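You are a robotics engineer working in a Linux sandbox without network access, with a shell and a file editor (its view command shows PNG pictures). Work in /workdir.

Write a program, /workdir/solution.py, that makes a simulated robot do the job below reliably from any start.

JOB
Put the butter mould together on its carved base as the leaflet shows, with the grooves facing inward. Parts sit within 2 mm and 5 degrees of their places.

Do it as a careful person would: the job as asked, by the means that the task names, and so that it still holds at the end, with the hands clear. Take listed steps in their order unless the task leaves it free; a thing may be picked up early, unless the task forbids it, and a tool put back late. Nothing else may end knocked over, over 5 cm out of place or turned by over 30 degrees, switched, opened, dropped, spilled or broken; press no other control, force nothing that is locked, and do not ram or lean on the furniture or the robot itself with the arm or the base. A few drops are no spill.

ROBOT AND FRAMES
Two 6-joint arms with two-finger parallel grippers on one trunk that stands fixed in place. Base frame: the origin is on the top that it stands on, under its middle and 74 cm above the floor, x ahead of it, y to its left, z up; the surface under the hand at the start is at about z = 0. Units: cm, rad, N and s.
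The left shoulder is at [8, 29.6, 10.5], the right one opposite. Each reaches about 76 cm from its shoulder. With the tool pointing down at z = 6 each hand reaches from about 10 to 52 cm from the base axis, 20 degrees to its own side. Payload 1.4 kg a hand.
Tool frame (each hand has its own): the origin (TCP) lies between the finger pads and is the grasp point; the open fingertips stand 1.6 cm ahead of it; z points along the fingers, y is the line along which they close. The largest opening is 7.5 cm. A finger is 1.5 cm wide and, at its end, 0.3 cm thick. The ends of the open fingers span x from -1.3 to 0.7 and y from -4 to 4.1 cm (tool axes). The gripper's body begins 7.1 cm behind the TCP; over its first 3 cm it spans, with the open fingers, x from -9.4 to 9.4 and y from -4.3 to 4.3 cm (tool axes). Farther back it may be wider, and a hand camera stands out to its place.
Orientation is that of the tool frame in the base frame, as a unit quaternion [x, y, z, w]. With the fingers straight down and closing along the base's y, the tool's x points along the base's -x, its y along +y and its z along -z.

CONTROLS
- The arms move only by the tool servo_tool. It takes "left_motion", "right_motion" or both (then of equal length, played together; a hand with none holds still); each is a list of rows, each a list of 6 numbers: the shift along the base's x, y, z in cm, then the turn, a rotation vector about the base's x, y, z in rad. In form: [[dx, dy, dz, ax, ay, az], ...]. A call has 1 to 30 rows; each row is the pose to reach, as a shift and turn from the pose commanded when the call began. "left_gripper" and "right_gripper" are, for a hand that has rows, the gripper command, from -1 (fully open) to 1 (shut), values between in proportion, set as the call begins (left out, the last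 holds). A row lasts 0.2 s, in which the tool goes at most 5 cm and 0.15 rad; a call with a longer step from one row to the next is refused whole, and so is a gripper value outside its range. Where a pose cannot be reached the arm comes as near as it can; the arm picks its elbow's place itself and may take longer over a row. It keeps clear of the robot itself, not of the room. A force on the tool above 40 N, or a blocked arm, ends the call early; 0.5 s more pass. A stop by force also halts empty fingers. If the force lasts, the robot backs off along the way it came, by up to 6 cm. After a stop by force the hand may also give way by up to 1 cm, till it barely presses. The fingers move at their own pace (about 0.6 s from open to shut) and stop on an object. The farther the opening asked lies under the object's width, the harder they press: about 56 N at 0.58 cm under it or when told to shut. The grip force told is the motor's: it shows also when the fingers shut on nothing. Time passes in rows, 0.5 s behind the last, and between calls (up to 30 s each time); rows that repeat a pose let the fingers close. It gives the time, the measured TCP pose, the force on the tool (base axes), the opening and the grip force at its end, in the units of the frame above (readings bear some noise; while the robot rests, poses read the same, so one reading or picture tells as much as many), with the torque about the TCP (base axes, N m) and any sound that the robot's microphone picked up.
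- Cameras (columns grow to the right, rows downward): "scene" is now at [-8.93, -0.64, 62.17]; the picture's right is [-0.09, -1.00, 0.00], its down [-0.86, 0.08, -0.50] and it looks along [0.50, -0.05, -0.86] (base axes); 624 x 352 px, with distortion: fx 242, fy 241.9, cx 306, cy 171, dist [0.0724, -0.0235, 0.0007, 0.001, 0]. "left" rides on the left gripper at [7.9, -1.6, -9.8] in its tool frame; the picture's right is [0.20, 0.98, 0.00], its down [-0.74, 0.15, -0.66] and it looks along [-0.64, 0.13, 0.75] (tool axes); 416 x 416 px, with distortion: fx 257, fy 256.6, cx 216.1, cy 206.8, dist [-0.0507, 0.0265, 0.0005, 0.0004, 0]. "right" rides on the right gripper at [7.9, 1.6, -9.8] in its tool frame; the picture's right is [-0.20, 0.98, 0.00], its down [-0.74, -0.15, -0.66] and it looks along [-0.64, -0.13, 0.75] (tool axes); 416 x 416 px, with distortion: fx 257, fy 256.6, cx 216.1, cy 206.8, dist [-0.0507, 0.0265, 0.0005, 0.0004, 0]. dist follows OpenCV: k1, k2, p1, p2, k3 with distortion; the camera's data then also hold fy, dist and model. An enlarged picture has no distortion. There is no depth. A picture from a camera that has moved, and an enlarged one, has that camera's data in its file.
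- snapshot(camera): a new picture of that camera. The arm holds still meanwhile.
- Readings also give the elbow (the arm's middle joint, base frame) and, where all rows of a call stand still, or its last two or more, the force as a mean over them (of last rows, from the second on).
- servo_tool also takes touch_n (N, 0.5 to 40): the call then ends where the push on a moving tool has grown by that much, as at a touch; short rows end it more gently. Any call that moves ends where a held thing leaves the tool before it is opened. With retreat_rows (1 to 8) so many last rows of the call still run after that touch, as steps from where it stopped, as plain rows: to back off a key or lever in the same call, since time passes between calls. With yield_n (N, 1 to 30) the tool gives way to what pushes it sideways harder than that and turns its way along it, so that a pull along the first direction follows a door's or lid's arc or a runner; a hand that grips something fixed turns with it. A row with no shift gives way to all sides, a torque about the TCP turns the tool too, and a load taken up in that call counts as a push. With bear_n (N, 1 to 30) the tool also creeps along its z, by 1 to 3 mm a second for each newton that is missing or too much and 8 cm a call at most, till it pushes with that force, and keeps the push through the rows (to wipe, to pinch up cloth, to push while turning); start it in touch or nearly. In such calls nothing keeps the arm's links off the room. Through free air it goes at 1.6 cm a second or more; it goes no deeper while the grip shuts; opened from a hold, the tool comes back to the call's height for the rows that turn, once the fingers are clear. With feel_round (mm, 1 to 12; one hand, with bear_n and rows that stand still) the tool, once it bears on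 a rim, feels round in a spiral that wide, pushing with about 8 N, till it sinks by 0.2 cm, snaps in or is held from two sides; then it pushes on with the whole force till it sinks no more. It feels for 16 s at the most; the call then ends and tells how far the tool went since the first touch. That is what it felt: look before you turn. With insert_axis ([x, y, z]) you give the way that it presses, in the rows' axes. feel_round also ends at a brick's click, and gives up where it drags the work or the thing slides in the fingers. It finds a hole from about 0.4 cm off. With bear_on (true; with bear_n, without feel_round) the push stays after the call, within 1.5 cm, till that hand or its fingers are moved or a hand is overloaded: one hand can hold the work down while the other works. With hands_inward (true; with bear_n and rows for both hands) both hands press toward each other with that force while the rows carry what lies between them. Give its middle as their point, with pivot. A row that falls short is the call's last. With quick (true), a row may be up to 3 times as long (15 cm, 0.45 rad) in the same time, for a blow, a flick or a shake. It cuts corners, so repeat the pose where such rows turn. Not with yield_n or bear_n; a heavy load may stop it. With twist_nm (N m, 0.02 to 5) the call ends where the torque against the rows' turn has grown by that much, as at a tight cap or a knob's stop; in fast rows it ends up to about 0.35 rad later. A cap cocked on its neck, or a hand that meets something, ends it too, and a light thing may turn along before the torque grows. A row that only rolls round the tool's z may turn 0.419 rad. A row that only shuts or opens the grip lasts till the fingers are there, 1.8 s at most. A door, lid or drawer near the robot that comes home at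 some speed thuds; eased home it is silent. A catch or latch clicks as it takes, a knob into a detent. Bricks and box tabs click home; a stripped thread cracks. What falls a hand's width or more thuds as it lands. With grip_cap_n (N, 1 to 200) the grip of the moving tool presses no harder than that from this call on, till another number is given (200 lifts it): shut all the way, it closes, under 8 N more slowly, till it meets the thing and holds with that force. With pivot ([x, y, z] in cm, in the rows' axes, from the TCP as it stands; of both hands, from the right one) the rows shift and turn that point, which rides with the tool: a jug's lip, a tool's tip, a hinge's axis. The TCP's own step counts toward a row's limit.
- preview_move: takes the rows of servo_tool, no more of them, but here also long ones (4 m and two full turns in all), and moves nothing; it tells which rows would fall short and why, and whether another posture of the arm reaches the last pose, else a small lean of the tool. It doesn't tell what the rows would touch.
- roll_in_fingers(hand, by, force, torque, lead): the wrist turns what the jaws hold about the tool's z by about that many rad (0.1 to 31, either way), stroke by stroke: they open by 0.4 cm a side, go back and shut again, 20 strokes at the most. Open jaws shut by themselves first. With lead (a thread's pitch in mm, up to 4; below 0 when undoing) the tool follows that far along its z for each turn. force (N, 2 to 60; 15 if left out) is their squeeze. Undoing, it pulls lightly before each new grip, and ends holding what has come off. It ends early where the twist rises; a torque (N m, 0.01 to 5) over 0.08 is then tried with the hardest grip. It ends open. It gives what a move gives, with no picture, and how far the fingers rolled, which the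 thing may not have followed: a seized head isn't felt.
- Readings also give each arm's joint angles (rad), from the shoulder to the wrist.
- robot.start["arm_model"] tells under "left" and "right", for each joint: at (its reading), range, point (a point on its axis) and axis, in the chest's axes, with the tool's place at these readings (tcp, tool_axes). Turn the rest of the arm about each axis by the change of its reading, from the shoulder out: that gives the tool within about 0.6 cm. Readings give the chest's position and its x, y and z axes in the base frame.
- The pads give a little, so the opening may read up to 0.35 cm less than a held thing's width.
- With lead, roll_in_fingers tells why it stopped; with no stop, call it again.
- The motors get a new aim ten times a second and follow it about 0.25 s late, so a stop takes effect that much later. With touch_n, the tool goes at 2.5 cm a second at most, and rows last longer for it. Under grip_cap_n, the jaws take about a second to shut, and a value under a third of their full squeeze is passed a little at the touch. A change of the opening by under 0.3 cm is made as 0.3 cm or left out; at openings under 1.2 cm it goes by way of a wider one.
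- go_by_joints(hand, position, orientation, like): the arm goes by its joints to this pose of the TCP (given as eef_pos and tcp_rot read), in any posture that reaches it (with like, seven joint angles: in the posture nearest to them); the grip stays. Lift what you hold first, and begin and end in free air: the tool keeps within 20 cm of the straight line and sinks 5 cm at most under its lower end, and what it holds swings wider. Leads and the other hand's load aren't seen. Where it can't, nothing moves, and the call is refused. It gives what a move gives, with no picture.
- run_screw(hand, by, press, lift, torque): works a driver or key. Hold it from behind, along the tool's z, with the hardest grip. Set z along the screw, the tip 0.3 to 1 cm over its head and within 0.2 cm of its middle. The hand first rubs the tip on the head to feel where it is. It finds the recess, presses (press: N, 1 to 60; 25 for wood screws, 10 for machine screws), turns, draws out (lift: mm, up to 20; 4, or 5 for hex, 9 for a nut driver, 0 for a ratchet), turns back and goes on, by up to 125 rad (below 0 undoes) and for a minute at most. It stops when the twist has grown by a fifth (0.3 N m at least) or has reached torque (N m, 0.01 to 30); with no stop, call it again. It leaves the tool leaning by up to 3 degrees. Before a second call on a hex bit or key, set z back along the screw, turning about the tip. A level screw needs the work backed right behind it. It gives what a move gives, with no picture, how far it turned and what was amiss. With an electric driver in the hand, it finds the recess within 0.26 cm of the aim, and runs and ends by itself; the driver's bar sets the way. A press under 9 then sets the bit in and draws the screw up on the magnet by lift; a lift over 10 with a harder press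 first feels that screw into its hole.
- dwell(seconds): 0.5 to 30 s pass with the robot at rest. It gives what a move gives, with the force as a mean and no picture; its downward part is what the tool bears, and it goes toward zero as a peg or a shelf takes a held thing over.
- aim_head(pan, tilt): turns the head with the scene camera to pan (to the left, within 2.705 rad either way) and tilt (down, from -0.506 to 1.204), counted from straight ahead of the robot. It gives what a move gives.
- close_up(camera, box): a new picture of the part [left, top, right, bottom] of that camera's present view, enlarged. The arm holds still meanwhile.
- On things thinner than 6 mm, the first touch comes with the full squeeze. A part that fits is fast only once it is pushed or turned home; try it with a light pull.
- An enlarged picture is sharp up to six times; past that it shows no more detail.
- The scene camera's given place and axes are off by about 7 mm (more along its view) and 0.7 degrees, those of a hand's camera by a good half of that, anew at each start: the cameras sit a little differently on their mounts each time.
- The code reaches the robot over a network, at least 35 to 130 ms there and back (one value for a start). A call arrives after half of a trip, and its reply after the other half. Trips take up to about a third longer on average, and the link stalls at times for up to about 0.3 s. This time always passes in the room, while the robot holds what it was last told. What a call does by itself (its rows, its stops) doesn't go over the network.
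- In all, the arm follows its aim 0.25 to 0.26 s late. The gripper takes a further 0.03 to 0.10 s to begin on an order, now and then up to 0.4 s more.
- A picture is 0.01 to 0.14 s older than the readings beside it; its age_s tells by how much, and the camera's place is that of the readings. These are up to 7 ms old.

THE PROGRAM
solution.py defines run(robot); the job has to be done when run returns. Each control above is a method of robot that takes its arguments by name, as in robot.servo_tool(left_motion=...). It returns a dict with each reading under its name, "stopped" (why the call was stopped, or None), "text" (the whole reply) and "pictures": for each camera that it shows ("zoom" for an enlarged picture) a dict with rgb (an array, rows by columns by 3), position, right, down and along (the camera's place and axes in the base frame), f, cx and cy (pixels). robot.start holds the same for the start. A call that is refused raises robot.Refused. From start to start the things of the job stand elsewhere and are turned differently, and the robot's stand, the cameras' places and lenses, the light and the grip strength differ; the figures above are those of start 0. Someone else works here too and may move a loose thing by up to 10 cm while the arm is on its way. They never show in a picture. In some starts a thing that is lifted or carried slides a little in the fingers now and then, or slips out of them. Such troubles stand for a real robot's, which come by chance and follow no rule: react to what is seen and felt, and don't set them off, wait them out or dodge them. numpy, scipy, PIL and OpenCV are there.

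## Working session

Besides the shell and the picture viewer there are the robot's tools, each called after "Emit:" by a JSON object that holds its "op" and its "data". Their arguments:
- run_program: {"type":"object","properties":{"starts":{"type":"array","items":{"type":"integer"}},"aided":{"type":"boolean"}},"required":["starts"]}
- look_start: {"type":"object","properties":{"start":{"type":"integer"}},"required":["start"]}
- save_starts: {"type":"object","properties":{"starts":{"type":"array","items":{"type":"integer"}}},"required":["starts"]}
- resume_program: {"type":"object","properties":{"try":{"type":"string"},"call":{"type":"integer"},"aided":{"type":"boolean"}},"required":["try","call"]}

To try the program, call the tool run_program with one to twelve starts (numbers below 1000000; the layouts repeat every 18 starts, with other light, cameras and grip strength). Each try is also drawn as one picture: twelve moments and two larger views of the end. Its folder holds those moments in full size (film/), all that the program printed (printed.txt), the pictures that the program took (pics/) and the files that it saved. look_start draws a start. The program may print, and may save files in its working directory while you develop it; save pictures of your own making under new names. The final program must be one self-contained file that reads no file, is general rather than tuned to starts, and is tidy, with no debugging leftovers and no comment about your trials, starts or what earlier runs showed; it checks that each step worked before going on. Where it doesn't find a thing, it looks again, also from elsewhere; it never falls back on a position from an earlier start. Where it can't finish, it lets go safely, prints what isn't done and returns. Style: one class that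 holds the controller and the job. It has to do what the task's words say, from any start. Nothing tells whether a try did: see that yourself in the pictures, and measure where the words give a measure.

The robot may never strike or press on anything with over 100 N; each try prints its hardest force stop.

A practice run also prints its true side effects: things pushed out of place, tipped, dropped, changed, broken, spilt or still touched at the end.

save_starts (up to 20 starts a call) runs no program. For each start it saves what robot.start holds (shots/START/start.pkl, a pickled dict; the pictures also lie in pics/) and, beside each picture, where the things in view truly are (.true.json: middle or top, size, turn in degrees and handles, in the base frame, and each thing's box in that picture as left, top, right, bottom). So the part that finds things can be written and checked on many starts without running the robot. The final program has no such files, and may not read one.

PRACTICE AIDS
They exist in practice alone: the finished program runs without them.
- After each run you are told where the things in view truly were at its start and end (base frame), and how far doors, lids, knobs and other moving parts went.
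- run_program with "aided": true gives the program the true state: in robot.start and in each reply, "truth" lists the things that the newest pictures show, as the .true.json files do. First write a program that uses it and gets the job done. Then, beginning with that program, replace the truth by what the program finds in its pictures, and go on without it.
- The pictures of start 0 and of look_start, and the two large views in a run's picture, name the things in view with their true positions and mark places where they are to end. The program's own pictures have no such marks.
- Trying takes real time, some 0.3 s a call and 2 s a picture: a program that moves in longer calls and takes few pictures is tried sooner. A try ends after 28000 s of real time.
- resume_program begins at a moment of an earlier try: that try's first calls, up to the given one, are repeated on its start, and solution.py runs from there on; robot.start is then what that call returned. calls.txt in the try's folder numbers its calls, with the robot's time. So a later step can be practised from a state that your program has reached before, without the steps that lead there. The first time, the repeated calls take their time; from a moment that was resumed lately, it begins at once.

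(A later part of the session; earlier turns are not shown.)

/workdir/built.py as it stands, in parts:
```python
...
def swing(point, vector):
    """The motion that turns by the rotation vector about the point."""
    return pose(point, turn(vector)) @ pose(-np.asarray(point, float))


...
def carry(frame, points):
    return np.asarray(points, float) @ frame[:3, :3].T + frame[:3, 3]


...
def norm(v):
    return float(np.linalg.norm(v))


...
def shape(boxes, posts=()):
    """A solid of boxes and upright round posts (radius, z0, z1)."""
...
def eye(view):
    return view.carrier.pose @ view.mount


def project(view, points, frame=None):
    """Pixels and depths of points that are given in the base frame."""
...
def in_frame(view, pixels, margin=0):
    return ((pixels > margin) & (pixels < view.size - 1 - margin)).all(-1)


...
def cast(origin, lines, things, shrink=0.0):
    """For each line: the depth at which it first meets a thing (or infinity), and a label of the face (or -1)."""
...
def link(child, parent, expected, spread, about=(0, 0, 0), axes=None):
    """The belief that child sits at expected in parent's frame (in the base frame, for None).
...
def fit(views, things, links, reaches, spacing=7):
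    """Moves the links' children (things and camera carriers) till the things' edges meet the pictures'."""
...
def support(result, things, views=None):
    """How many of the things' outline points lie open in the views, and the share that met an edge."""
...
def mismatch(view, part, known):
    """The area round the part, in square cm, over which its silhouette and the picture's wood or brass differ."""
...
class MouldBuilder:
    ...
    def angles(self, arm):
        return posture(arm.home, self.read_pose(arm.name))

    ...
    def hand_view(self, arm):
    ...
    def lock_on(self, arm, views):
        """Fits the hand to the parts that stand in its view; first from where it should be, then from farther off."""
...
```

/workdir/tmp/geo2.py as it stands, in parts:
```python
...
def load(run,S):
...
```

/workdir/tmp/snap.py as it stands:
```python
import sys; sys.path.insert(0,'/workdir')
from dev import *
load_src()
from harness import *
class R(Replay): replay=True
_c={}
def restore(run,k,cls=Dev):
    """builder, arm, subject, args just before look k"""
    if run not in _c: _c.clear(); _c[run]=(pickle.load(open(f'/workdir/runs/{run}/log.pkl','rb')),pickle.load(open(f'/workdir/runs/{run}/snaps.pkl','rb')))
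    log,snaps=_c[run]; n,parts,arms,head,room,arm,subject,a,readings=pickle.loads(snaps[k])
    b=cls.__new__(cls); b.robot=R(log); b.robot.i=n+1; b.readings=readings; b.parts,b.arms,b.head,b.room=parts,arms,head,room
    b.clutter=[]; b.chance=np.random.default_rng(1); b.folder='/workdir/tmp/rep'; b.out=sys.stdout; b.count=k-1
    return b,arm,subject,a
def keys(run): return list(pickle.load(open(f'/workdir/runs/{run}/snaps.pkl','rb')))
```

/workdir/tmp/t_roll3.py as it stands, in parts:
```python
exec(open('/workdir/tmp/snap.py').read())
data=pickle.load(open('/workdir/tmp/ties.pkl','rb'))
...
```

View /workdir/tmp/b.png

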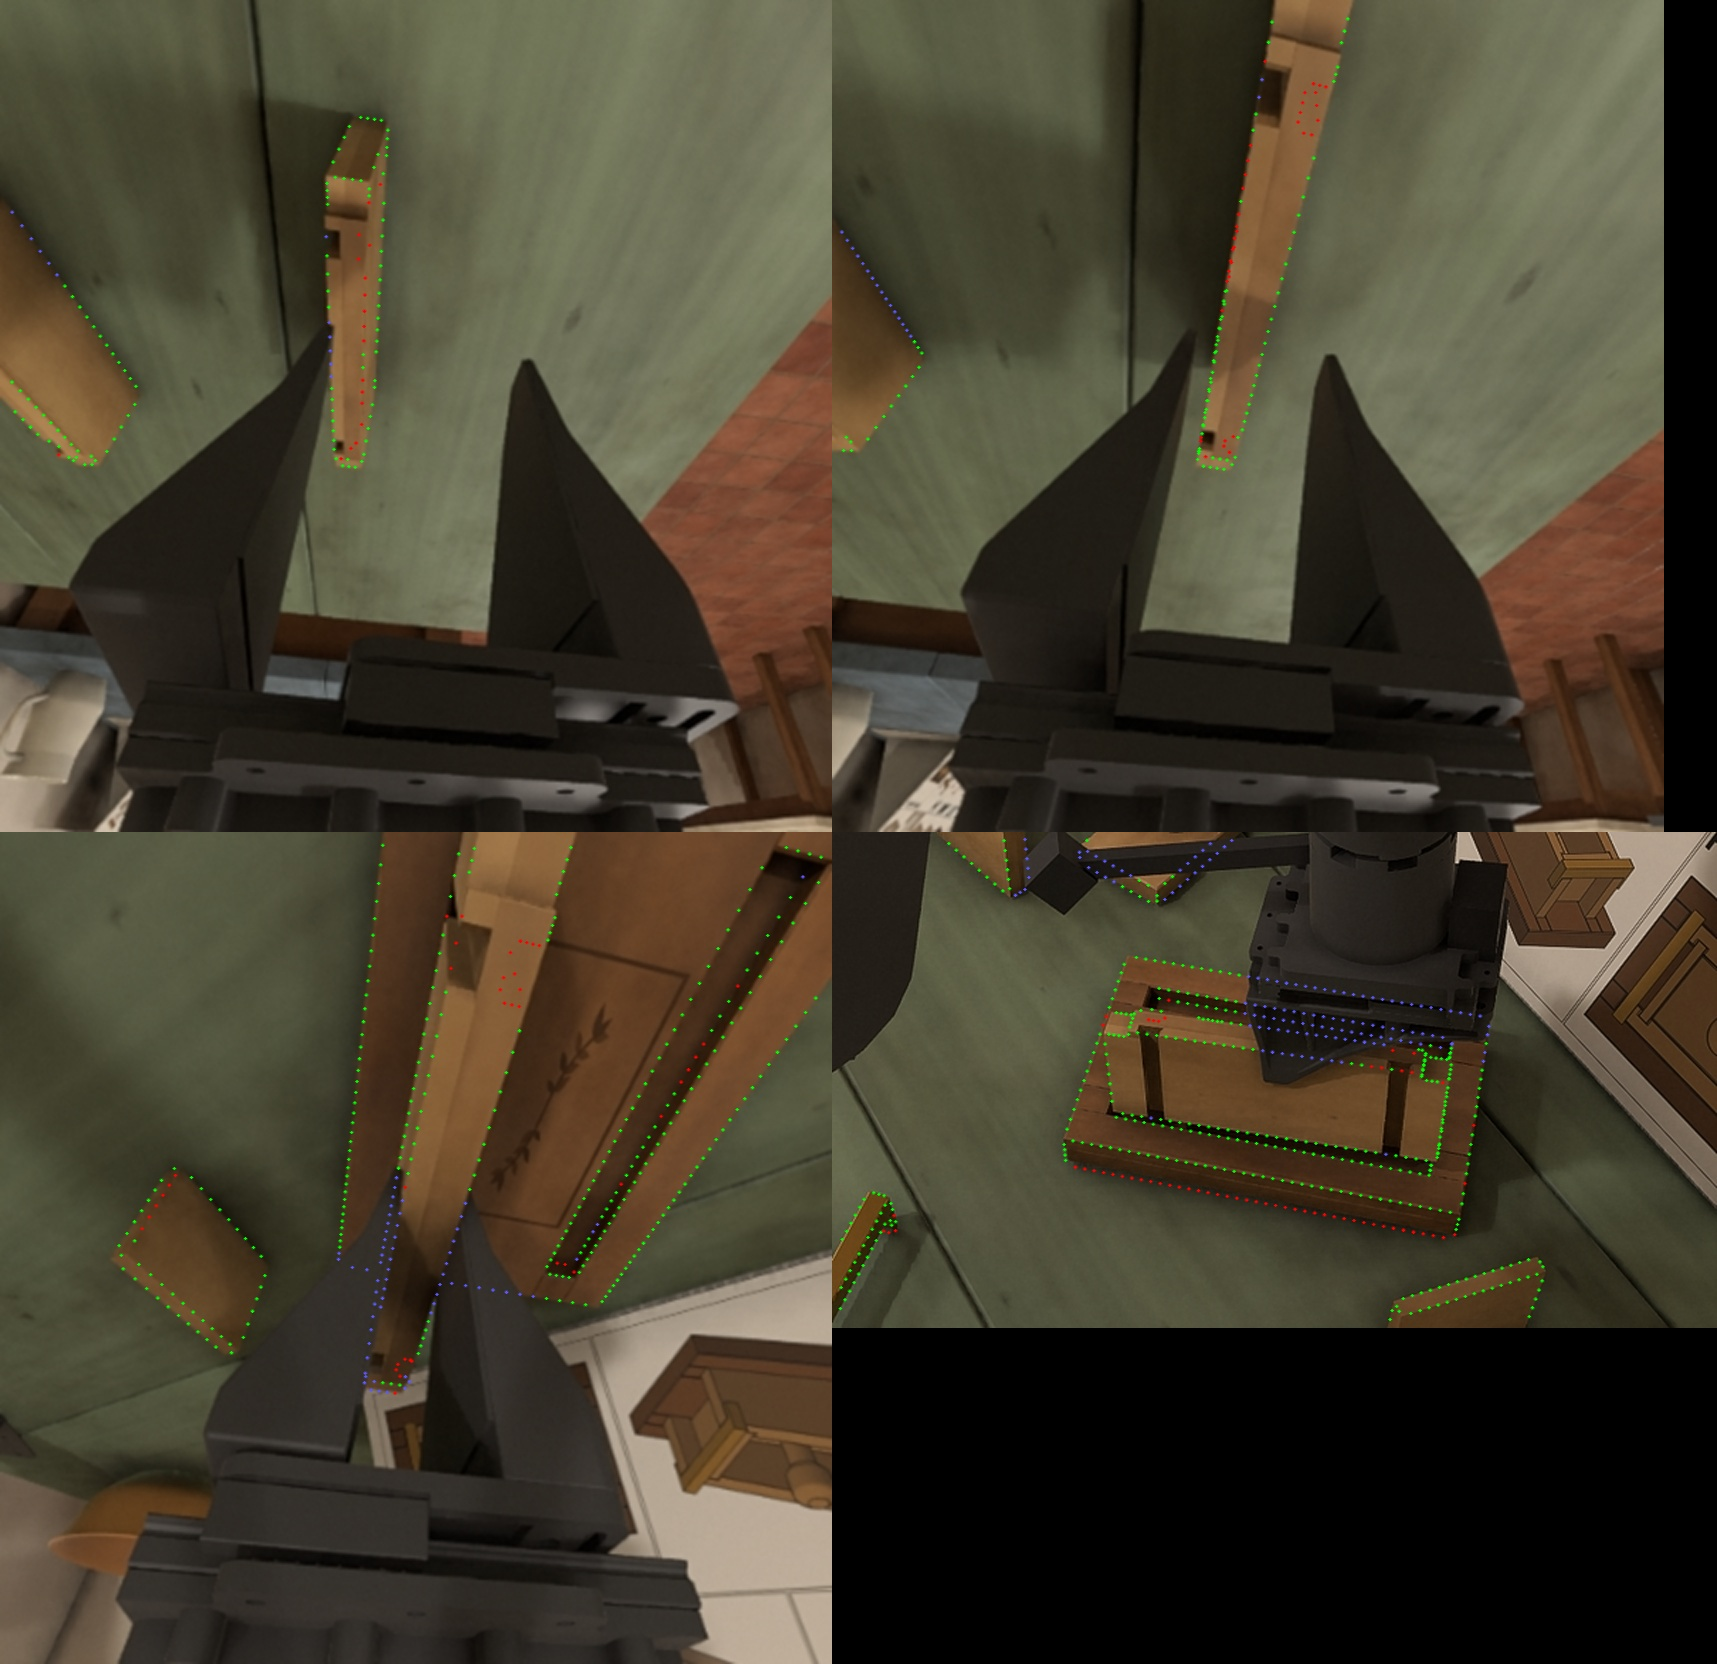

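View /workdir/tmp/a.png

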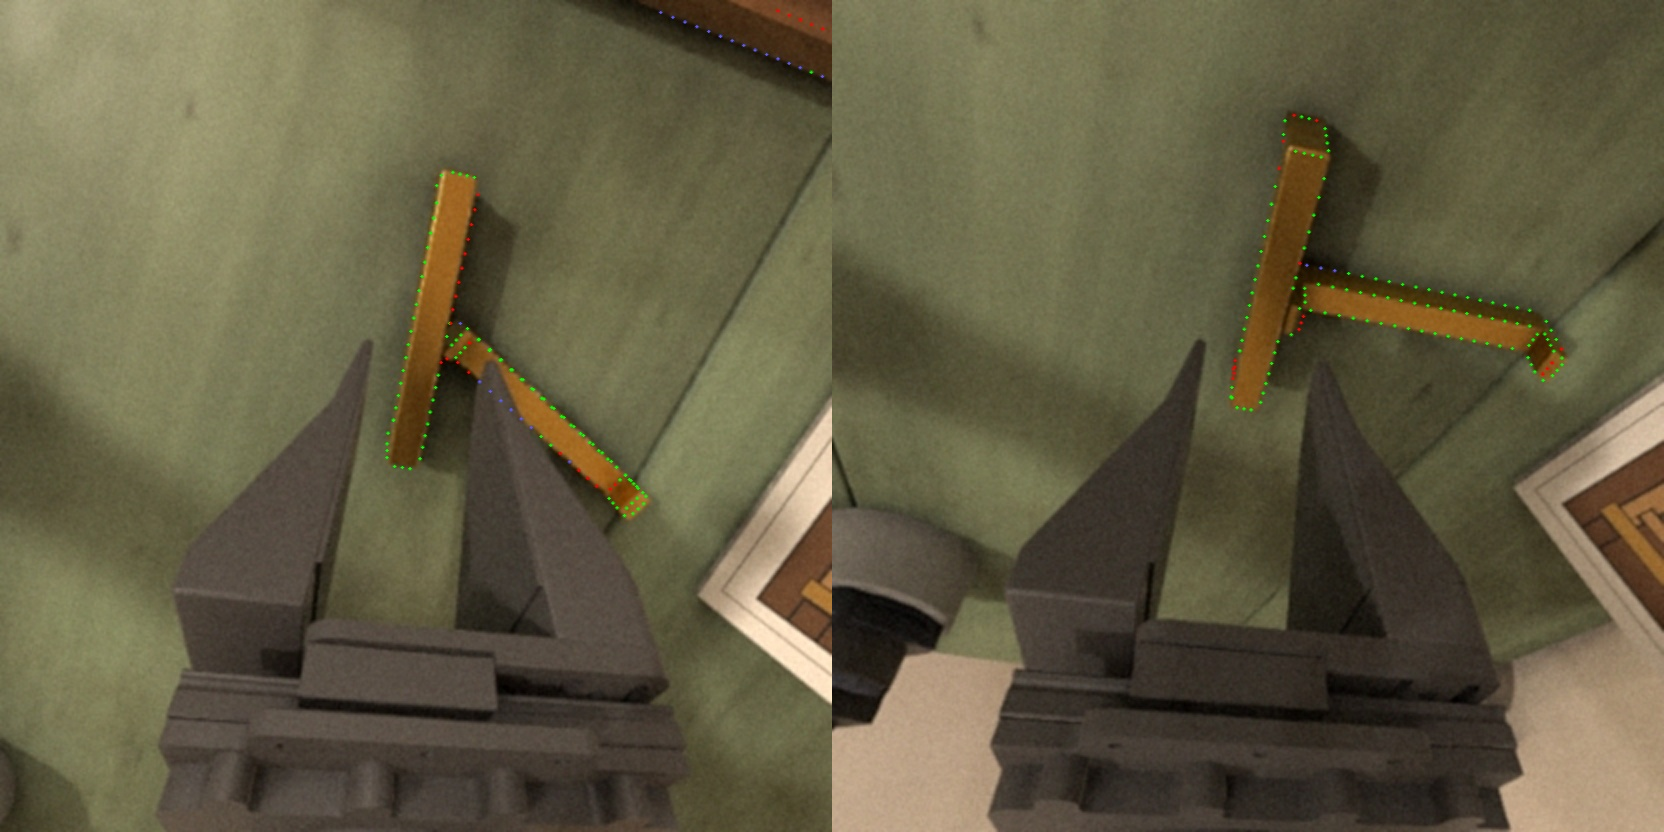

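```bash
cd /workdir && cat > tmp/t_flip.py <<'E'
exec(open('/workdir/tmp/snap.py').read())
import glob
class Q(Dev):
    def note(s,*a): pass
def dark(view,side,things):
    """contrast at the groove mouths"""
    pts=np.array([(sx*5.8,y,z) for sx in(-1,1) for y,z in [(.36,6.2),(.52,6.2)]+[(.7,h) for h in (1.5,2.5,3.5,4.5,5.5)]])
    tri=np.stack([pts,pts-np.sign(pts[:,:1])*X*.9,pts+np.sign(pts[:,:1])*X*.75],1); tri[:,2,1]=np.where(pts[:,2]>6,-.3,tri[:,2,1]); tri[:,2,0]=np.where(pts[:,2]>6,pts[:,0],tri[:,2,0])
    w=carry(side.pose,tri); o=eye(view)[:3,3]; px,d=project(view,w)
    vis=(cast(o,w.reshape(-1,3)-o,things,.01)[0]>.995).reshape(-1,3).all(1)&in_frame(view,px,2).all(1)
    val=cv2.remap(view.layers,px[...,0].astype(np.float32),px[...,1].astype(np.float32),cv2.INTER_LINEAR)
    vis&=(val[:,1:,3]<=0.1).all(1)
    c=np.log((val[:,1:,0].min(1)+.002)/(val[:,0,0]+.002))
    return c[vis&(pts[:,2]>6)],c[vis&(pts[:,2]<6)]
out=[]
for path in sorted(glob.glob('/workdir/runs/02[1234]_start*')):
    run=path.split('/')[-1]
    if int(run[-3:])%2!=int(sys.argv[1]): continue
    for k in keys(run):
        b,arm,part,a=restore(run,k,Q)
        if part.kind!='side' or part.on_base or arm.load is not None: continue
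        moved = min(norm(b.angles(arm) - arm.looked_from), 1.0)
        arm.doubt = arm.doubt + np.diag(np.repeat([0.03 + 0.1 * moved, 0.0005, 0.002 + 0.005 * moved], [3, 3, 6]) ** 2)
        views=[b.hand_view(arm)]; r=b.lock_on(arm,views); p0=part.pose; row=[]; mid=part.shape.bounds.mean(0)
        for ax in (0*Z,Z,Y,X):
            f=p0@swing(mid,ax*np.pi)
            part.pose=f; bond=link(part,None,f,np.repeat([.4,.03],3),mid,f[:3,:3]); res=fit(views,b.parts,[bond],(9,5,3,2),5); s,sh=support(res,[part])
            m=res.found[0] if res.found else None
            raw=(m.open*(2*m.met-1.)).sum() if m else 0
            row.append((s,sh,raw,mismatch(views[0],part,b.parts),*dark(views[0],part,b.parts)))
        out.append((run,k,r is not None,p0[2,2],row))
pickle.dump(out,open(f'/workdir/tmp/flip{sys.argv[1]}.pkl','wb'))
E
(python3 tmp/t_flip.py 0 & python3 tmp/t_flip.py 1; wait); cat > tmp/c_flip.py <<'E'
import pickle,numpy as np,sys
np.set_printoptions(precision=2,suppress=True,linewidth=200)
out=sorted(pickle.load(open('/workdir/tmp/flip0.pkl','rb'))+pickle.load(open('/workdir/tmp/flip1.pkl','rb')),key=lambda o:o[:2])
up=[o for o in out if o[3]>.9]; print(len(out),len(up))
def dk(r): return (np.clip(np.r_[r[4],r[5]],0,.8)-.3).sum()
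for name,f in (('share',lambda r:r[1]),('raw',lambda r:r[2]),('dark',dk)):
    m=sorted((f(o[4][0])-f(o[4][1]),o[0][2:3]+o[0][-4:],o[1]) for o in up)
    print(name,' '.join(f'{a:.2f}@{b}/{c}' for a,b,c in m[:12]),'| q',np.quantile([x[0] for x in m],[.1,.25,.5]))
for o in out:
    if o[3]<.9 or o[0].endswith('124') and o[1]<3: print(o[0][2:3],o[0][-3:],o[1],int(o[2]),' '.join(f'|{r[0]:3d} {r[1]:.2f} {r[2]:4.0f} m{r[3]:4.1f} d{dk(r):4.1f}' for r in o[4]))
E
python3 tmp/c_flip.py
```

```text
236 203
share -0.14@1t106/1 -0.13@4t124/2 -0.06@3t142/1 -0.05@3t142/2 -0.05@2t115/5 -0.03@4t124/1 -0.03@1t106/2 -0.02@1t109/2 -0.01@4t133/20 -0.01@1t106/17 0.00@4t125/11 0.00@4t142/10 | q [0.02 0.06 0.09]
raw -66.00@4t124/2 -34.00@3t142/2 -25.00@3t126/10 -13.00@3t142/1 -13.00@4t133/8 -7.00@4t133/20 -5.00@1t106/2 -5.00@1t106/17 -5.00@4t124/1 -4.00@1t106/4 -3.00@2t115/5 -3.00@2t115/12 | q [ 5. 15. 23.]
dark -6.20@4t124/1 -6.01@3t142/1 -2.40@3t142/2 -2.25@4t133/20 -2.22@1t106/2 -2.18@4t133/16 -1.86@4t124/2 -1.60@2t115/5 -0.84@4t133/19 0.00@1t106/16 0.07@3t135/3 0.08@1t106/1 | q [1.96 3.1  4.76]
3 128 10 1 | 95 1.00   95 m 0.3 d 0.0 |114 0.62   18 m 0.3 d-1.5 | 97 0.87   73 m 0.5 d 0.0 |117 0.56    5 m 0.5 d-1.5
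3 128 11 1 |148 1.00  148 m 0.3 d 0.0 |169 0.67   29 m 0.1 d-1.4 |142 0.95  128 m 0.1 d 0.0 |167 0.65   23 m 0.1 d-1.4
3 128 14 1 |129 0.96  123 m 1.7 d 0.0 |144 0.55   24 m 1.9 d-3.0 |140 0.82   38 m 2.9 d 0.0 |157 0.48   -9 m 2.7 d-3.0
3 128 15 1 | 82 0.92   68 m 1.4 d-1.5 | 82 0.95   72 m 1.4 d-1.2 | 75 0.97   69 m 1.8 d-1.0 | 73 0.94   63 m 1.8 d 0.0
3 128 16 1 |149 0.95  135 m 0.8 d 0.8 |113 0.95  101 m 0.9 d-1.2 |144 0.91  118 m 1.3 d 0.8 |106 0.87   76 m 1.4 d 0.0
3 129 12 1 |110 1.00  110 m 0.3 d 2.5 | 90 0.90   72 m 0.4 d 0.0 |111 0.95  101 m 0.5 d 2.5 | 92 0.84   64 m 0.6 d 0.0
3 129 13 1 |201 0.95  167 m 0.2 d 2.5 |121 0.98  115 m 0.6 d 0.0 |200 0.94  162 m 0.2 d 3.0 |125 0.96  117 m 0.8 d 0.0
3 129 17 1 |245 0.90  199 m 7.3 d 5.0 |158 0.94  136 m 7.9 d 0.0 |248 0.76  126 m 9.8 d 4.6 |154 0.82   94 m10.7 d 0.0
3 129 18 1 | 59 1.00   59 m 0.2 d 0.4 | 59 1.00   59 m 0.2 d-1.5 | 52 0.93   44 m 0.3 d 0.0 | 53 0.98   51 m 0.5 d 0.0
3 129 19 1 |132 0.92  108 m 1.5 d 1.2 |138 0.89  108 m 1.6 d-4.2 |119 0.83   75 m 1.9 d 0.0 |126 0.81   86 m 1.8 d-2.9
3 130 10 1 |123 0.80   69 m 0.4 d 2.5 |113 0.90   89 m 0.3 d 0.0 |122 0.76   60 m 0.5 d 2.5 |105 0.81   65 m 0.5 d 0.0
3 130 11 1 |168 0.88   94 m 0.6 d 2.5 |137 1.00  137 m 1.0 d 0.0 |168 0.86   90 m 0.6 d 2.5 |140 0.95  130 m 1.2 d 0.0
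3 130 14 1 |274 0.93  238 m 1.3 d 0.6 |181 0.96  169 m 1.9 d 0.0 |265 0.83  159 m 4.2 d 1.6 |170 0.90  118 m 5.6 d 0.0
3 130 15 1 | 85 0.95   77 m15.2 d-1.0 |117 0.75   59 m14.8 d-4.0 | 83 0.89   65 m13.5 d 0.0 |114 0.71   48 m13.5 d-3.0
3 130 16 1 |150 0.78   84 m29.8 d 0.7 |257 0.45  -23 m30.1 d-4.0 |147 0.72   59 m31.2 d 0.0 |258 0.43  -30 m31.5 d-3.0
3 130 17 1 | 97 0.81   59 m 4.7 d-0.2 |104 0.45  -22 m 3.8 d-3.3 | 63 0.81   29 m 3.5 d 0.0 | 69 0.48  -23 m 4.8 d-0.9
3 130 18 1 | 88 0.70   30 m 4.2 d 0.0 |140 0.42  -34 m 2.6 d-1.7 | 93 0.62   17 m 5.5 d-0.4 |143 0.39  -41 m 3.3 d-1.7
3 130 21 1 |102 0.98   98 m 0.8 d 0.0 |189 0.54    7 m 0.8 d-3.0 |103 0.83   65 m 2.5 d 0.0 |193 0.46  -25 m 2.5 d-3.0
3 130 22 1 | 79 0.98   77 m 1.7 d 1.0 | 87 0.84   65 m 1.7 d-3.6 | 72 0.99   70 m 1.9 d 0.0 | 80 0.87   64 m 1.8 d-3.0
3 130 23 1 |158 0.82   94 m 3.4 d-0.8 |167 0.61   29 m 3.8 d-0.9 |157 0.79   89 m 3.2 d-2.2 |162 0.70   60 m 3.7 d 0.0
3 136 10 1 |116 0.82   76 m 0.3 d 2.5 | 92 0.74   42 m 0.4 d 0.0 |116 0.78   66 m 0.6 d 2.5 | 93 0.67   31 m 0.7 d 0.0
3 136 11 1 |154 0.99  146 m 0.2 d 2.5 |145 1.00  145 m 0.2 d 0.0 |155 0.95  135 m 0.4 d 2.5 |146 0.94  132 m 0.5 d 0.0
3 136 14 1 |159 1.00  159 m 0.9 d 2.5 |158 0.99  156 m 1.1 d 0.0 |160 0.97  152 m 1.0 d 2.5 |160 0.94  144 m 1.0 d 0.0
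3 136 15 1 |126 0.99  124 m 1.9 d 5.0 |105 0.99  103 m 1.8 d 0.0 |126 0.88   96 m 2.6 d 3.8 |105 0.87   77 m 2.4 d-1.0
3 136 16 1 |174 0.87  104 m 1.7 d 2.5 |124 0.99  118 m 1.8 d 0.0 |177 0.86   99 m 1.6 d 2.5 |124 0.95  112 m 1.8 d 0.0
3 136 19 1 |271 0.95  249 m 0.5 d 1.1 |184 0.96  172 m 1.1 d 0.0 |261 0.88  187 m 3.2 d 2.7 |179 0.84  115 m 4.1 d 0.0
3 136 20 1 | 79 0.98   75 m 1.0 d 0.4 | 90 0.96   82 m 1.1 d-4.0 | 76 0.99   74 m 1.3 d 0.0 | 91 0.94   79 m 1.4 d-2.7
3 136 21 1 |167 0.97  157 m 1.3 d-1.0 |176 0.88  132 m 1.4 d-4.0 |148 0.91  112 m 1.7 d 0.0 |153 0.85  101 m 1.9 d-3.0
3 142 10 1 | 86 0.99   82 m 2.0 d 0.0 |142 0.59   18 m 2.0 d-2.4 |113 0.84   73 m 3.4 d-1.2 |165 0.54   15 m 3.6 d-3.5
3 142 11 1 |151 0.63   61 m20.3 d 0.0 |158 0.44  -22 m20.0 d-1.5 |154 0.68   74 m20.3 d 0.0 |156 0.42  -24 m20.0 d-1.4
3 142 15 1 |187 1.00  183 m 3.4 d 0.0 |275 0.56   55 m 3.5 d-3.0 |174 0.96  136 m 8.1 d 0.0 |273 0.50   -1 m 8.2 d-3.0
3 142 16 1 | 47 1.00   47 m 1.5 d-1.0 | 60 0.78   34 m 1.5 d-2.6 | 49 0.89   35 m 2.0 d 0.0 | 62 0.72   24 m 1.8 d-1.5
3 142 17 1 |138 0.98  132 m 3.6 d-0.4 |195 0.67   77 m 3.7 d-3.7 |132 0.87   92 m 5.3 d 0.0 |186 0.58   34 m 5.4 d-3.0
4 124 1 1 |105 0.77   67 m 1.6 d-4.2 |108 0.80   72 m 1.5 d 2.0 | 99 0.74   57 m 2.0 d-3.0 |103 0.78   63 m 2.0 d 0.0
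4 124 2 1 |113 0.74   49 m 1.2 d-1.2 |171 0.87  115 m 1.1 d 0.7 |158 0.75   56 m 1.2 d 0.0 |169 0.84  101 m 1.2 d-1.5
```

```bash
cd /workdir && cat > tmp/m2.py <<'E'
import cv2,numpy as np,sys,glob
ims=[]
for s in sys.argv[1:]:
    r,st,k=s.split('/'); im=cv2.imread(f'/workdir/runs/{r}_start{st}/look{int(k):03d}.jpg')[:620,120:700].copy(); cv2.putText(im,s,(5,20),0,.7,(255,255,255),2); ims.append(im)
while len(ims)%3: ims.append(ims[0]*0)
cv2.imwrite('/workdir/tmp/a.png',np.vstack([np.hstack(ims[i:i+3]) for i in range(0,len(ims),3)]))
E
python3 tmp/m2.py 021/106/2 022/115/5 024/133/16 024/133/19 024/133/20 023/126/10; cat check.py | head -40; sed -n '/ look15 /,/ look21 /p' runs/024_start133/dev.txt | cut -c1-150
```

```text
"""check.py RUNPREFIX: compact summary of dev logs"""
import sys,glob,re,pickle
for d in sorted(glob.glob(f'/workdir/runs/{sys.argv[1]}_start*'),key=lambda d:int(d.split('start')[1])):
    L=open(d+'/dev.txt').read().splitlines()
    c=lambda p:sum(bool(re.search(p,l)) for l in L)
    F=max(max(abs(float(x)) for x in re.search(r'F \[(.*?)\]',l).group(1).split(',')) for l in L if ' F [' in l)
    print(d.split('start')[1],'takes',c('at grip'),'hovers',c('hover seen'),'wiggles',c('wiggled'),'downs',c('down seen'),'rests',c('put down'),'refind',c('sw=-1'),'Fmax',F,[l.split('TROUBLE')[0].split()[0]+l.split('TROUBLE')[1] for l in L if 'TROUBLE' in l][:4])
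88 121s   look15 l sw=0.15 hand[1.1 -1.0 1.1 | -0.16 -0.33 0.02] st=0.6 side:90,0.97
88 121s plan side at [51.24 50.88] n=1 left cost 10.4 slant 22 twist 0 pad [0. 0. 5.] -> rest [22.5 15.5 -0. ]
91 125s   look16 l sw=0.14 hand[1.0 6.2 0.5 | 0.28 -0.07 0.44] st=2.0 side:109,0.73
94 132s at grip [-0.5 -0.5 -0.1 | 0.06 0.16 0.16] F [-1.3, 0.0, -0.6] w 3.35
96 135s plan side at [50.49 50.18] n=1 left cost 9.5 slant 22 twist -0 pad [0. 0. 5.] -> rest [24. 17. -0.]
101 144s   look17 l sw=0.16 hand[-2.0 0.8 -0.3 | 0.25 0.00 -0.06] st=0.6 side:120,0.52 tie:45,0.98 tie:37,0.82 board:18,0.94 load[-1.5 0.0 -1.0 | 0.14
103 146s   look18 l sw=0.00 hand[-0.9 -0.3 -0.8 | 0.11 -0.07 -0.26] st=0.8 side:126,0.56 board:68,1.00 tie:65,0.97 tie:11,0.89 board:24,1.00 load[-1.8
105 149s put down [0.8 1.0 3.1 | 0.05 -0.06 0.15] F [0.6, 1.0, 5.1] w 1.37
108 152s   look19 l sw=0.00 hand[0.3 -0.2 -0.1 | 0.01 -0.21 -0.05] st=0.6 side:111,0.67 board:67,0.96 tie:62,0.96 tie:32,0.90 board:24,1.00
108 152s plan side at [23.86 16.92] n=1 left cost 0.1 slant 8 twist 0 pad [0. 0. 5.] -> seat [0.  3.7 1.4]
114 163s   look20 l sw=0.13 hand[-2.0 -1.3 -1.0 | 0.12 0.13 -0.46] st=0.9 side:105,0.67 board:53,0.98 tie:57,0.94 tie:39,0.98 side:31,1.00 base:109,0.
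114 163s plan side at [23.96 17.14] n=1 left cost 0.1 slant 8 twist 0 pad [0. 0. 5.] -> seat [0.  3.7 1.4]
117 168s   look21 l sw=0.12 hand[0.4 -0.8 0.8 | -0.24 -0.12 0.37] st=0.8 side:115,0.74 board:49,0.95 tie:71,0.99 plunger:28,0.76 side:23,1.00 base:52,
```

View /workdir/tmp/a.png

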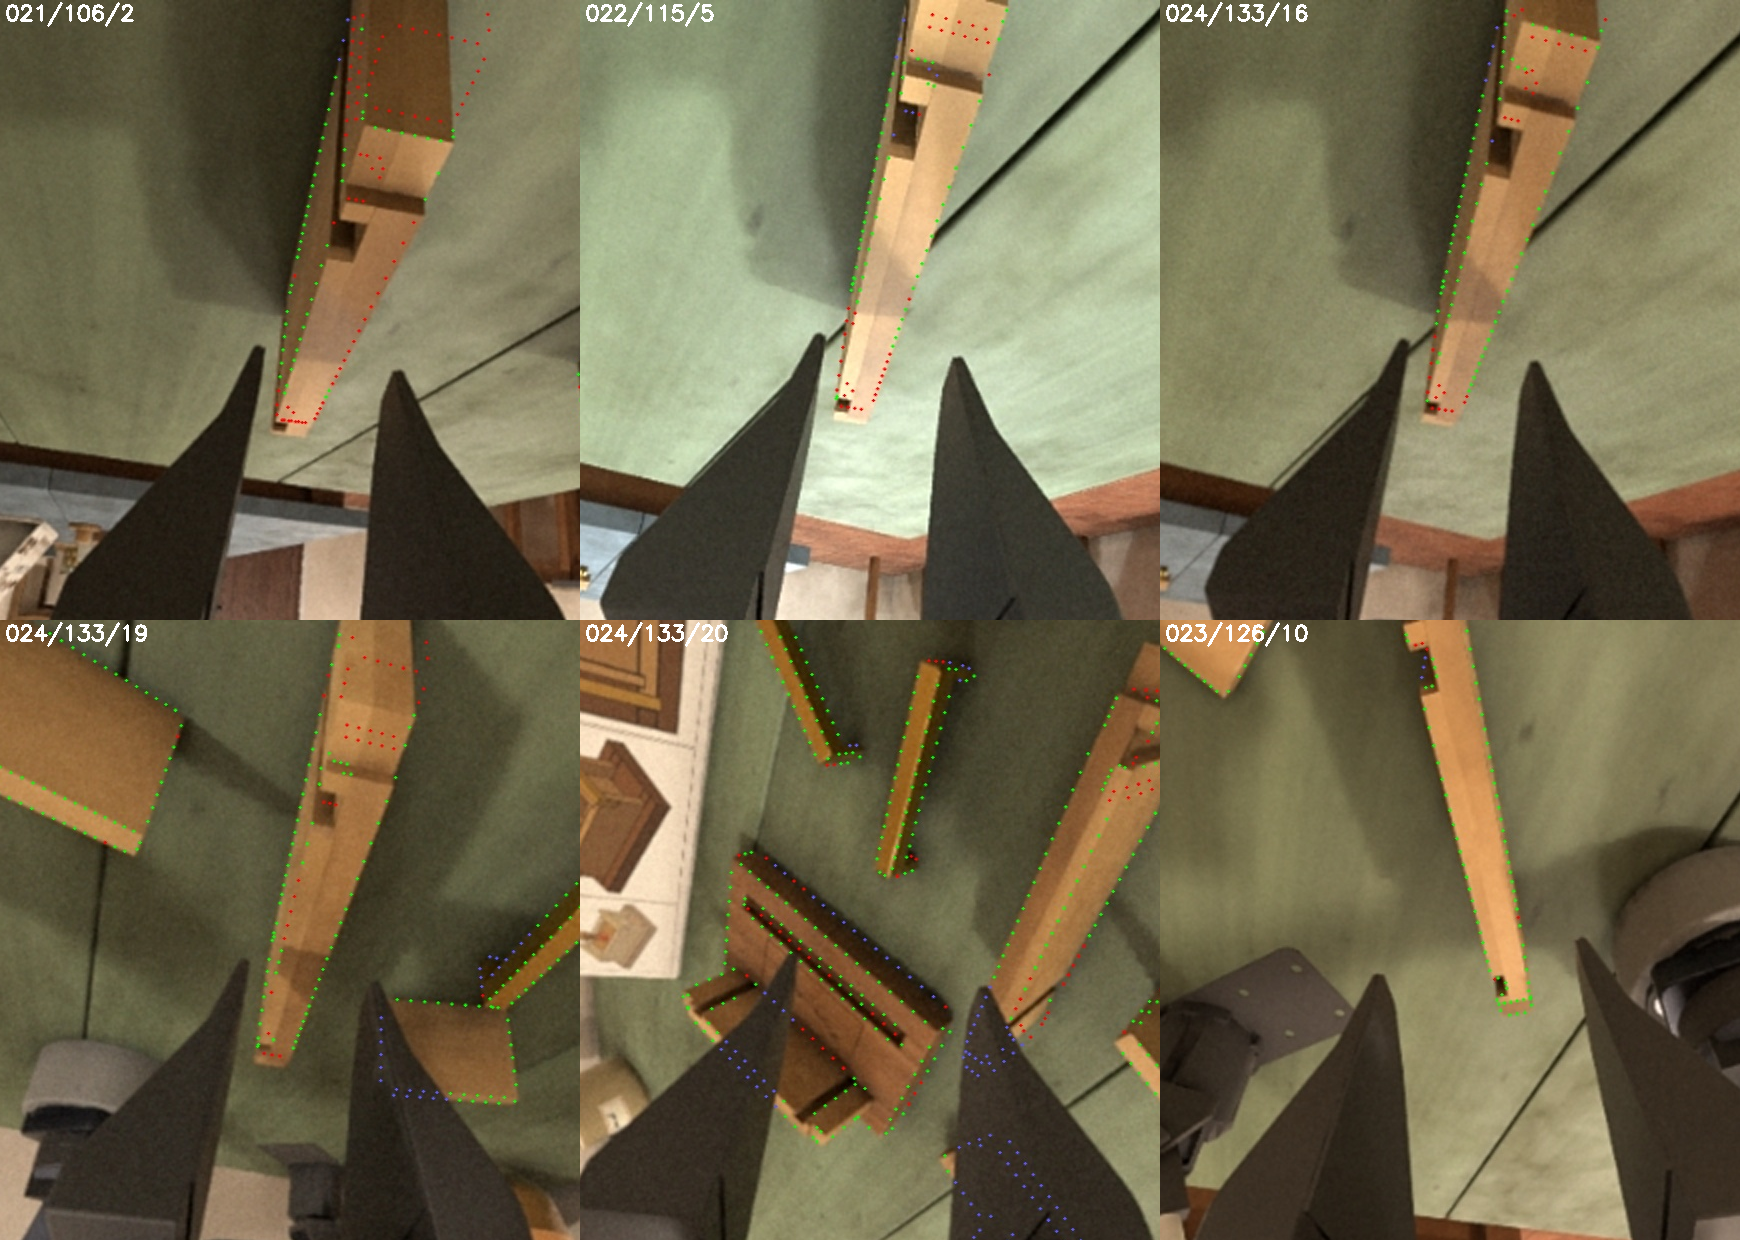

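```bash
cd /workdir && wc -l src/*.py && cat build.py && cat src/a_math.py src/b_shapes.py
```

```text
   84 src/a_math.py
   60 src/b_shapes.py
  346 src/c_vision.py
  113 src/d_arm.py
   76 src/e_room.py
  129 src/f_parts.py
   47 src/g_hand.py
   92 src/h_grips.py
  190 src/m_core.py
  173 src/n_survey.py
  158 src/o_plan.py
  157 src/p_look.py
  268 src/q_job.py
 1893 total
"""python3 build.py [final|dev|<TestClass>]: built.py = the core; solution.py = core + run (final) or core + harness."""
import glob,sys,re
def source(): return ''.join(open(f).read() for f in sorted(glob.glob('/workdir/src/*.py')))
if __name__=='__main__':
    core=source(); open('/workdir/built.py','w').write(core)
    mode=sys.argv[1] if sys.argv[1:] else 'Dev'
    if mode=='final':
        core=re.sub(r'\n    def (note|trace|trace_seat)\(self, \*_\):\n        pass\n','',core)
        core=re.sub(r'\n +self\.(note|trace|trace_seat)\(.*','',core)
        out=core+'\n\ndef run(robot):\n    MouldBuilder(robot).build()\n'
    else:
        out=core+open('/workdir/harness.py').read().split('#TAIL')[1]+f'\ndef run(robot): go(robot,({mode},)[int(robot.start["pictures"]["scene"]["rgb"].sum())%len(({mode},))])\n'
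    open('/workdir/solution.py','w').write(out)
"""Assembles the butter mould in the leaflet's order: sides, end boards, ties, plunger.

Lengths are in cm, angles in rad, poses are 4 x 4 matrices. The parts are found by fitting
their known shapes to the pictures, and the same fit tells where each hand truly is.
"""
import itertools
from types import SimpleNamespace as Record

import cv2
import numpy as np
from scipy.optimize import least_squares
from scipy.sparse.csgraph import dijkstra
from scipy.spatial.transform import Rotation

DEG = np.pi / 180
X, Y, Z = np.eye(3)


# ---------------------------------------------------------------- poses

def turn(vector):
    return cv2.Rodrigues(np.asarray(vector, float))[0]


def turn_of(rotation):
    return Rotation.from_matrix(rotation).as_rotvec()


def pose(place=(0, 0, 0), rotation=None):
    out = np.eye(4)
    out[:3, 3] = place
    if rotation is not None:
        out[:3, :3] = rotation
    return out


def flat_pose(x, y, z, yaw):
    return pose((x, y, z), turn(Z * yaw))


def swing(point, vector):
    """The motion that turns by the rotation vector about the point."""
    return pose(point, turn(vector)) @ pose(-np.asarray(point, float))


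def inverse(frame):
    return np.linalg.inv(frame)


def carry(frame, points):
    return np.asarray(points, float) @ frame[:3, :3].T + frame[:3, 3]


def nudge(frame, step):
    """The frame, shifted by step[:3] and turned about its own origin by step[3:], in base axes."""
    return pose(frame[:3, 3] + step[:3], turn(step[3:]) @ frame[:3, :3])


def gap(goal, frame):
    """The step that nudges frame onto goal."""
    return np.r_[goal[:3, 3] - frame[:3, 3], turn_of(goal[:3, :3] @ frame[:3, :3].T)]


def blend(first, second, share):
    return nudge(first, gap(second, first) * share)


def lifted(frame, height):
    return pose(Z * height) @ frame


def lever(arm):
    """The matrix that turns a step of a body into the step of its point at that offset."""
    out = np.eye(6)
    out[:3, 3:] = np.cross(arm, np.eye(3))
    return out


def norm(v):
    return float(np.linalg.norm(v))


def unit(v):
    return v / (np.linalg.norm(v, axis=-1, keepdims=True) + 1e-12)


# ---------------------------------------------------------------- shapes

def mirrored(boxes, axis):
    """The boxes (x0, x1, y0, y1, z0, z1) together with their mirror images along the axis."""
    flipped = [list(box) for box in boxes]
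    for box in flipped:
        box[2 * axis:2 * axis + 2] = -box[2 * axis + 1], -box[2 * axis]
    return boxes + flipped


def creases(boxes):
    """The straight edges of a union of boxes, as pairs of end points."""
    cuts = [np.unique(boxes[:, :, axis].round(4)) for axis in range(3)]
    middles = np.stack(np.meshgrid(*[(c[1:] + c[:-1]) / 2 for c in cuts], indexing="ij"), -1)[..., None, :]
    filled = np.pad(((middles > boxes[:, 0]) & (middles < boxes[:, 1])).all(-1).any(-1), 1)
    edges = []
    for a, b, c in ((0, 1, 2), (1, 2, 0), (2, 0, 1)):
        cells = filled.transpose(a, b, c).astype(int)
        code = cells[:, :-1, :-1] + 2 * cells[:, 1:, :-1] + 4 * cells[:, :-1, 1:] + 8 * cells[:, 1:, 1:]
        code[np.isin(code, (3, 5, 10, 12, 15))] = 0
        for j, k in zip(*np.nonzero(code.any(0))):
            ends = np.flatnonzero(np.diff(code[:, j, k]))
            for i0, i1 in zip(ends, ends[1:]):
                if code[i0 + 1, j, k]:
                    edge = np.zeros((2, 3))
                    edge[:, a], edge[:, b], edge[:, c] = (cuts[a][i0], cuts[a][i1]), cuts[b][j], cuts[c][k]
                    edges.append(edge)
    return np.array(edges)


def corners(box):
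    return np.array(list(itertools.product(*box.T)))


def shape(boxes, posts=()):
    """A solid of boxes and upright round posts (radius, z0, z1)."""
    sharp = np.array(boxes, float).reshape(-1, 3, 2).transpose(0, 2, 1)
    solid = np.array(list(sharp) + [[(-r, -r, z0), (r, r, z1)] for r, z0, z1 in posts])
    ring = np.array([turn(Z * a) @ X for a in np.arange(10) * np.pi / 5])
    hulls = [corners(box) for box in sharp]
    hulls += [np.r_[ring * r + Z * z0, ring * r + Z * z1] for r, z0, z1 in posts]
    bounds = np.array([solid[:, 0].min(0), solid[:, 1].max(0)])
    return Record(boxes=solid, sharp=len(sharp), edges=creases(sharp), hulls=hulls, bounds=bounds)


def block(frame, *boxes):
    return Record(pose=frame, shape=shape(boxes))


SHAPES = {
    "base": shape([(-9.8, 9.8, -6.4, 6.4, 0, 1.4), (-9.8, 9.8, -2.92, 2.92, 0, 2.2)]
                  + mirrored([(-9.8, 9.8, 4.48, 6.4, 0, 2.2)], 1) + mirrored([(8.08, 9.8, -6.4, 6.4, 0, 2.2)], 0)),
    "side": shape([(-8, 8, -0.7, 0.18, 0, 5.8), (-6.8, 6.8, -0.7, 0.18, 0, 6.2), (-5.32, 5.32, -0.7, 0.7, 0, 6.2)]
                  + mirrored([(6.28, 6.8, -0.7, 0.7, 0, 6.2), (6.28, 8, -0.7, 0.7, 0, 5.8)], 0)),
    "board": shape([(-0.4, 0.4, -3.45, 3.45, 0, 5.4)]),
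    "tie": shape([(-0.55, 0.55, -4.85, 4.85, 1.55, 2.6)] + mirrored([(-0.55, 0.55, 4.46, 4.85, 0, 2.6)], 1)),
    "plunger": shape([(-5.32, 5.32, -2.92, 2.92, 0, 1.25)], [(0.9, 1.25, 5.6), (1.5, 5.6, 8.4)]),
}
```

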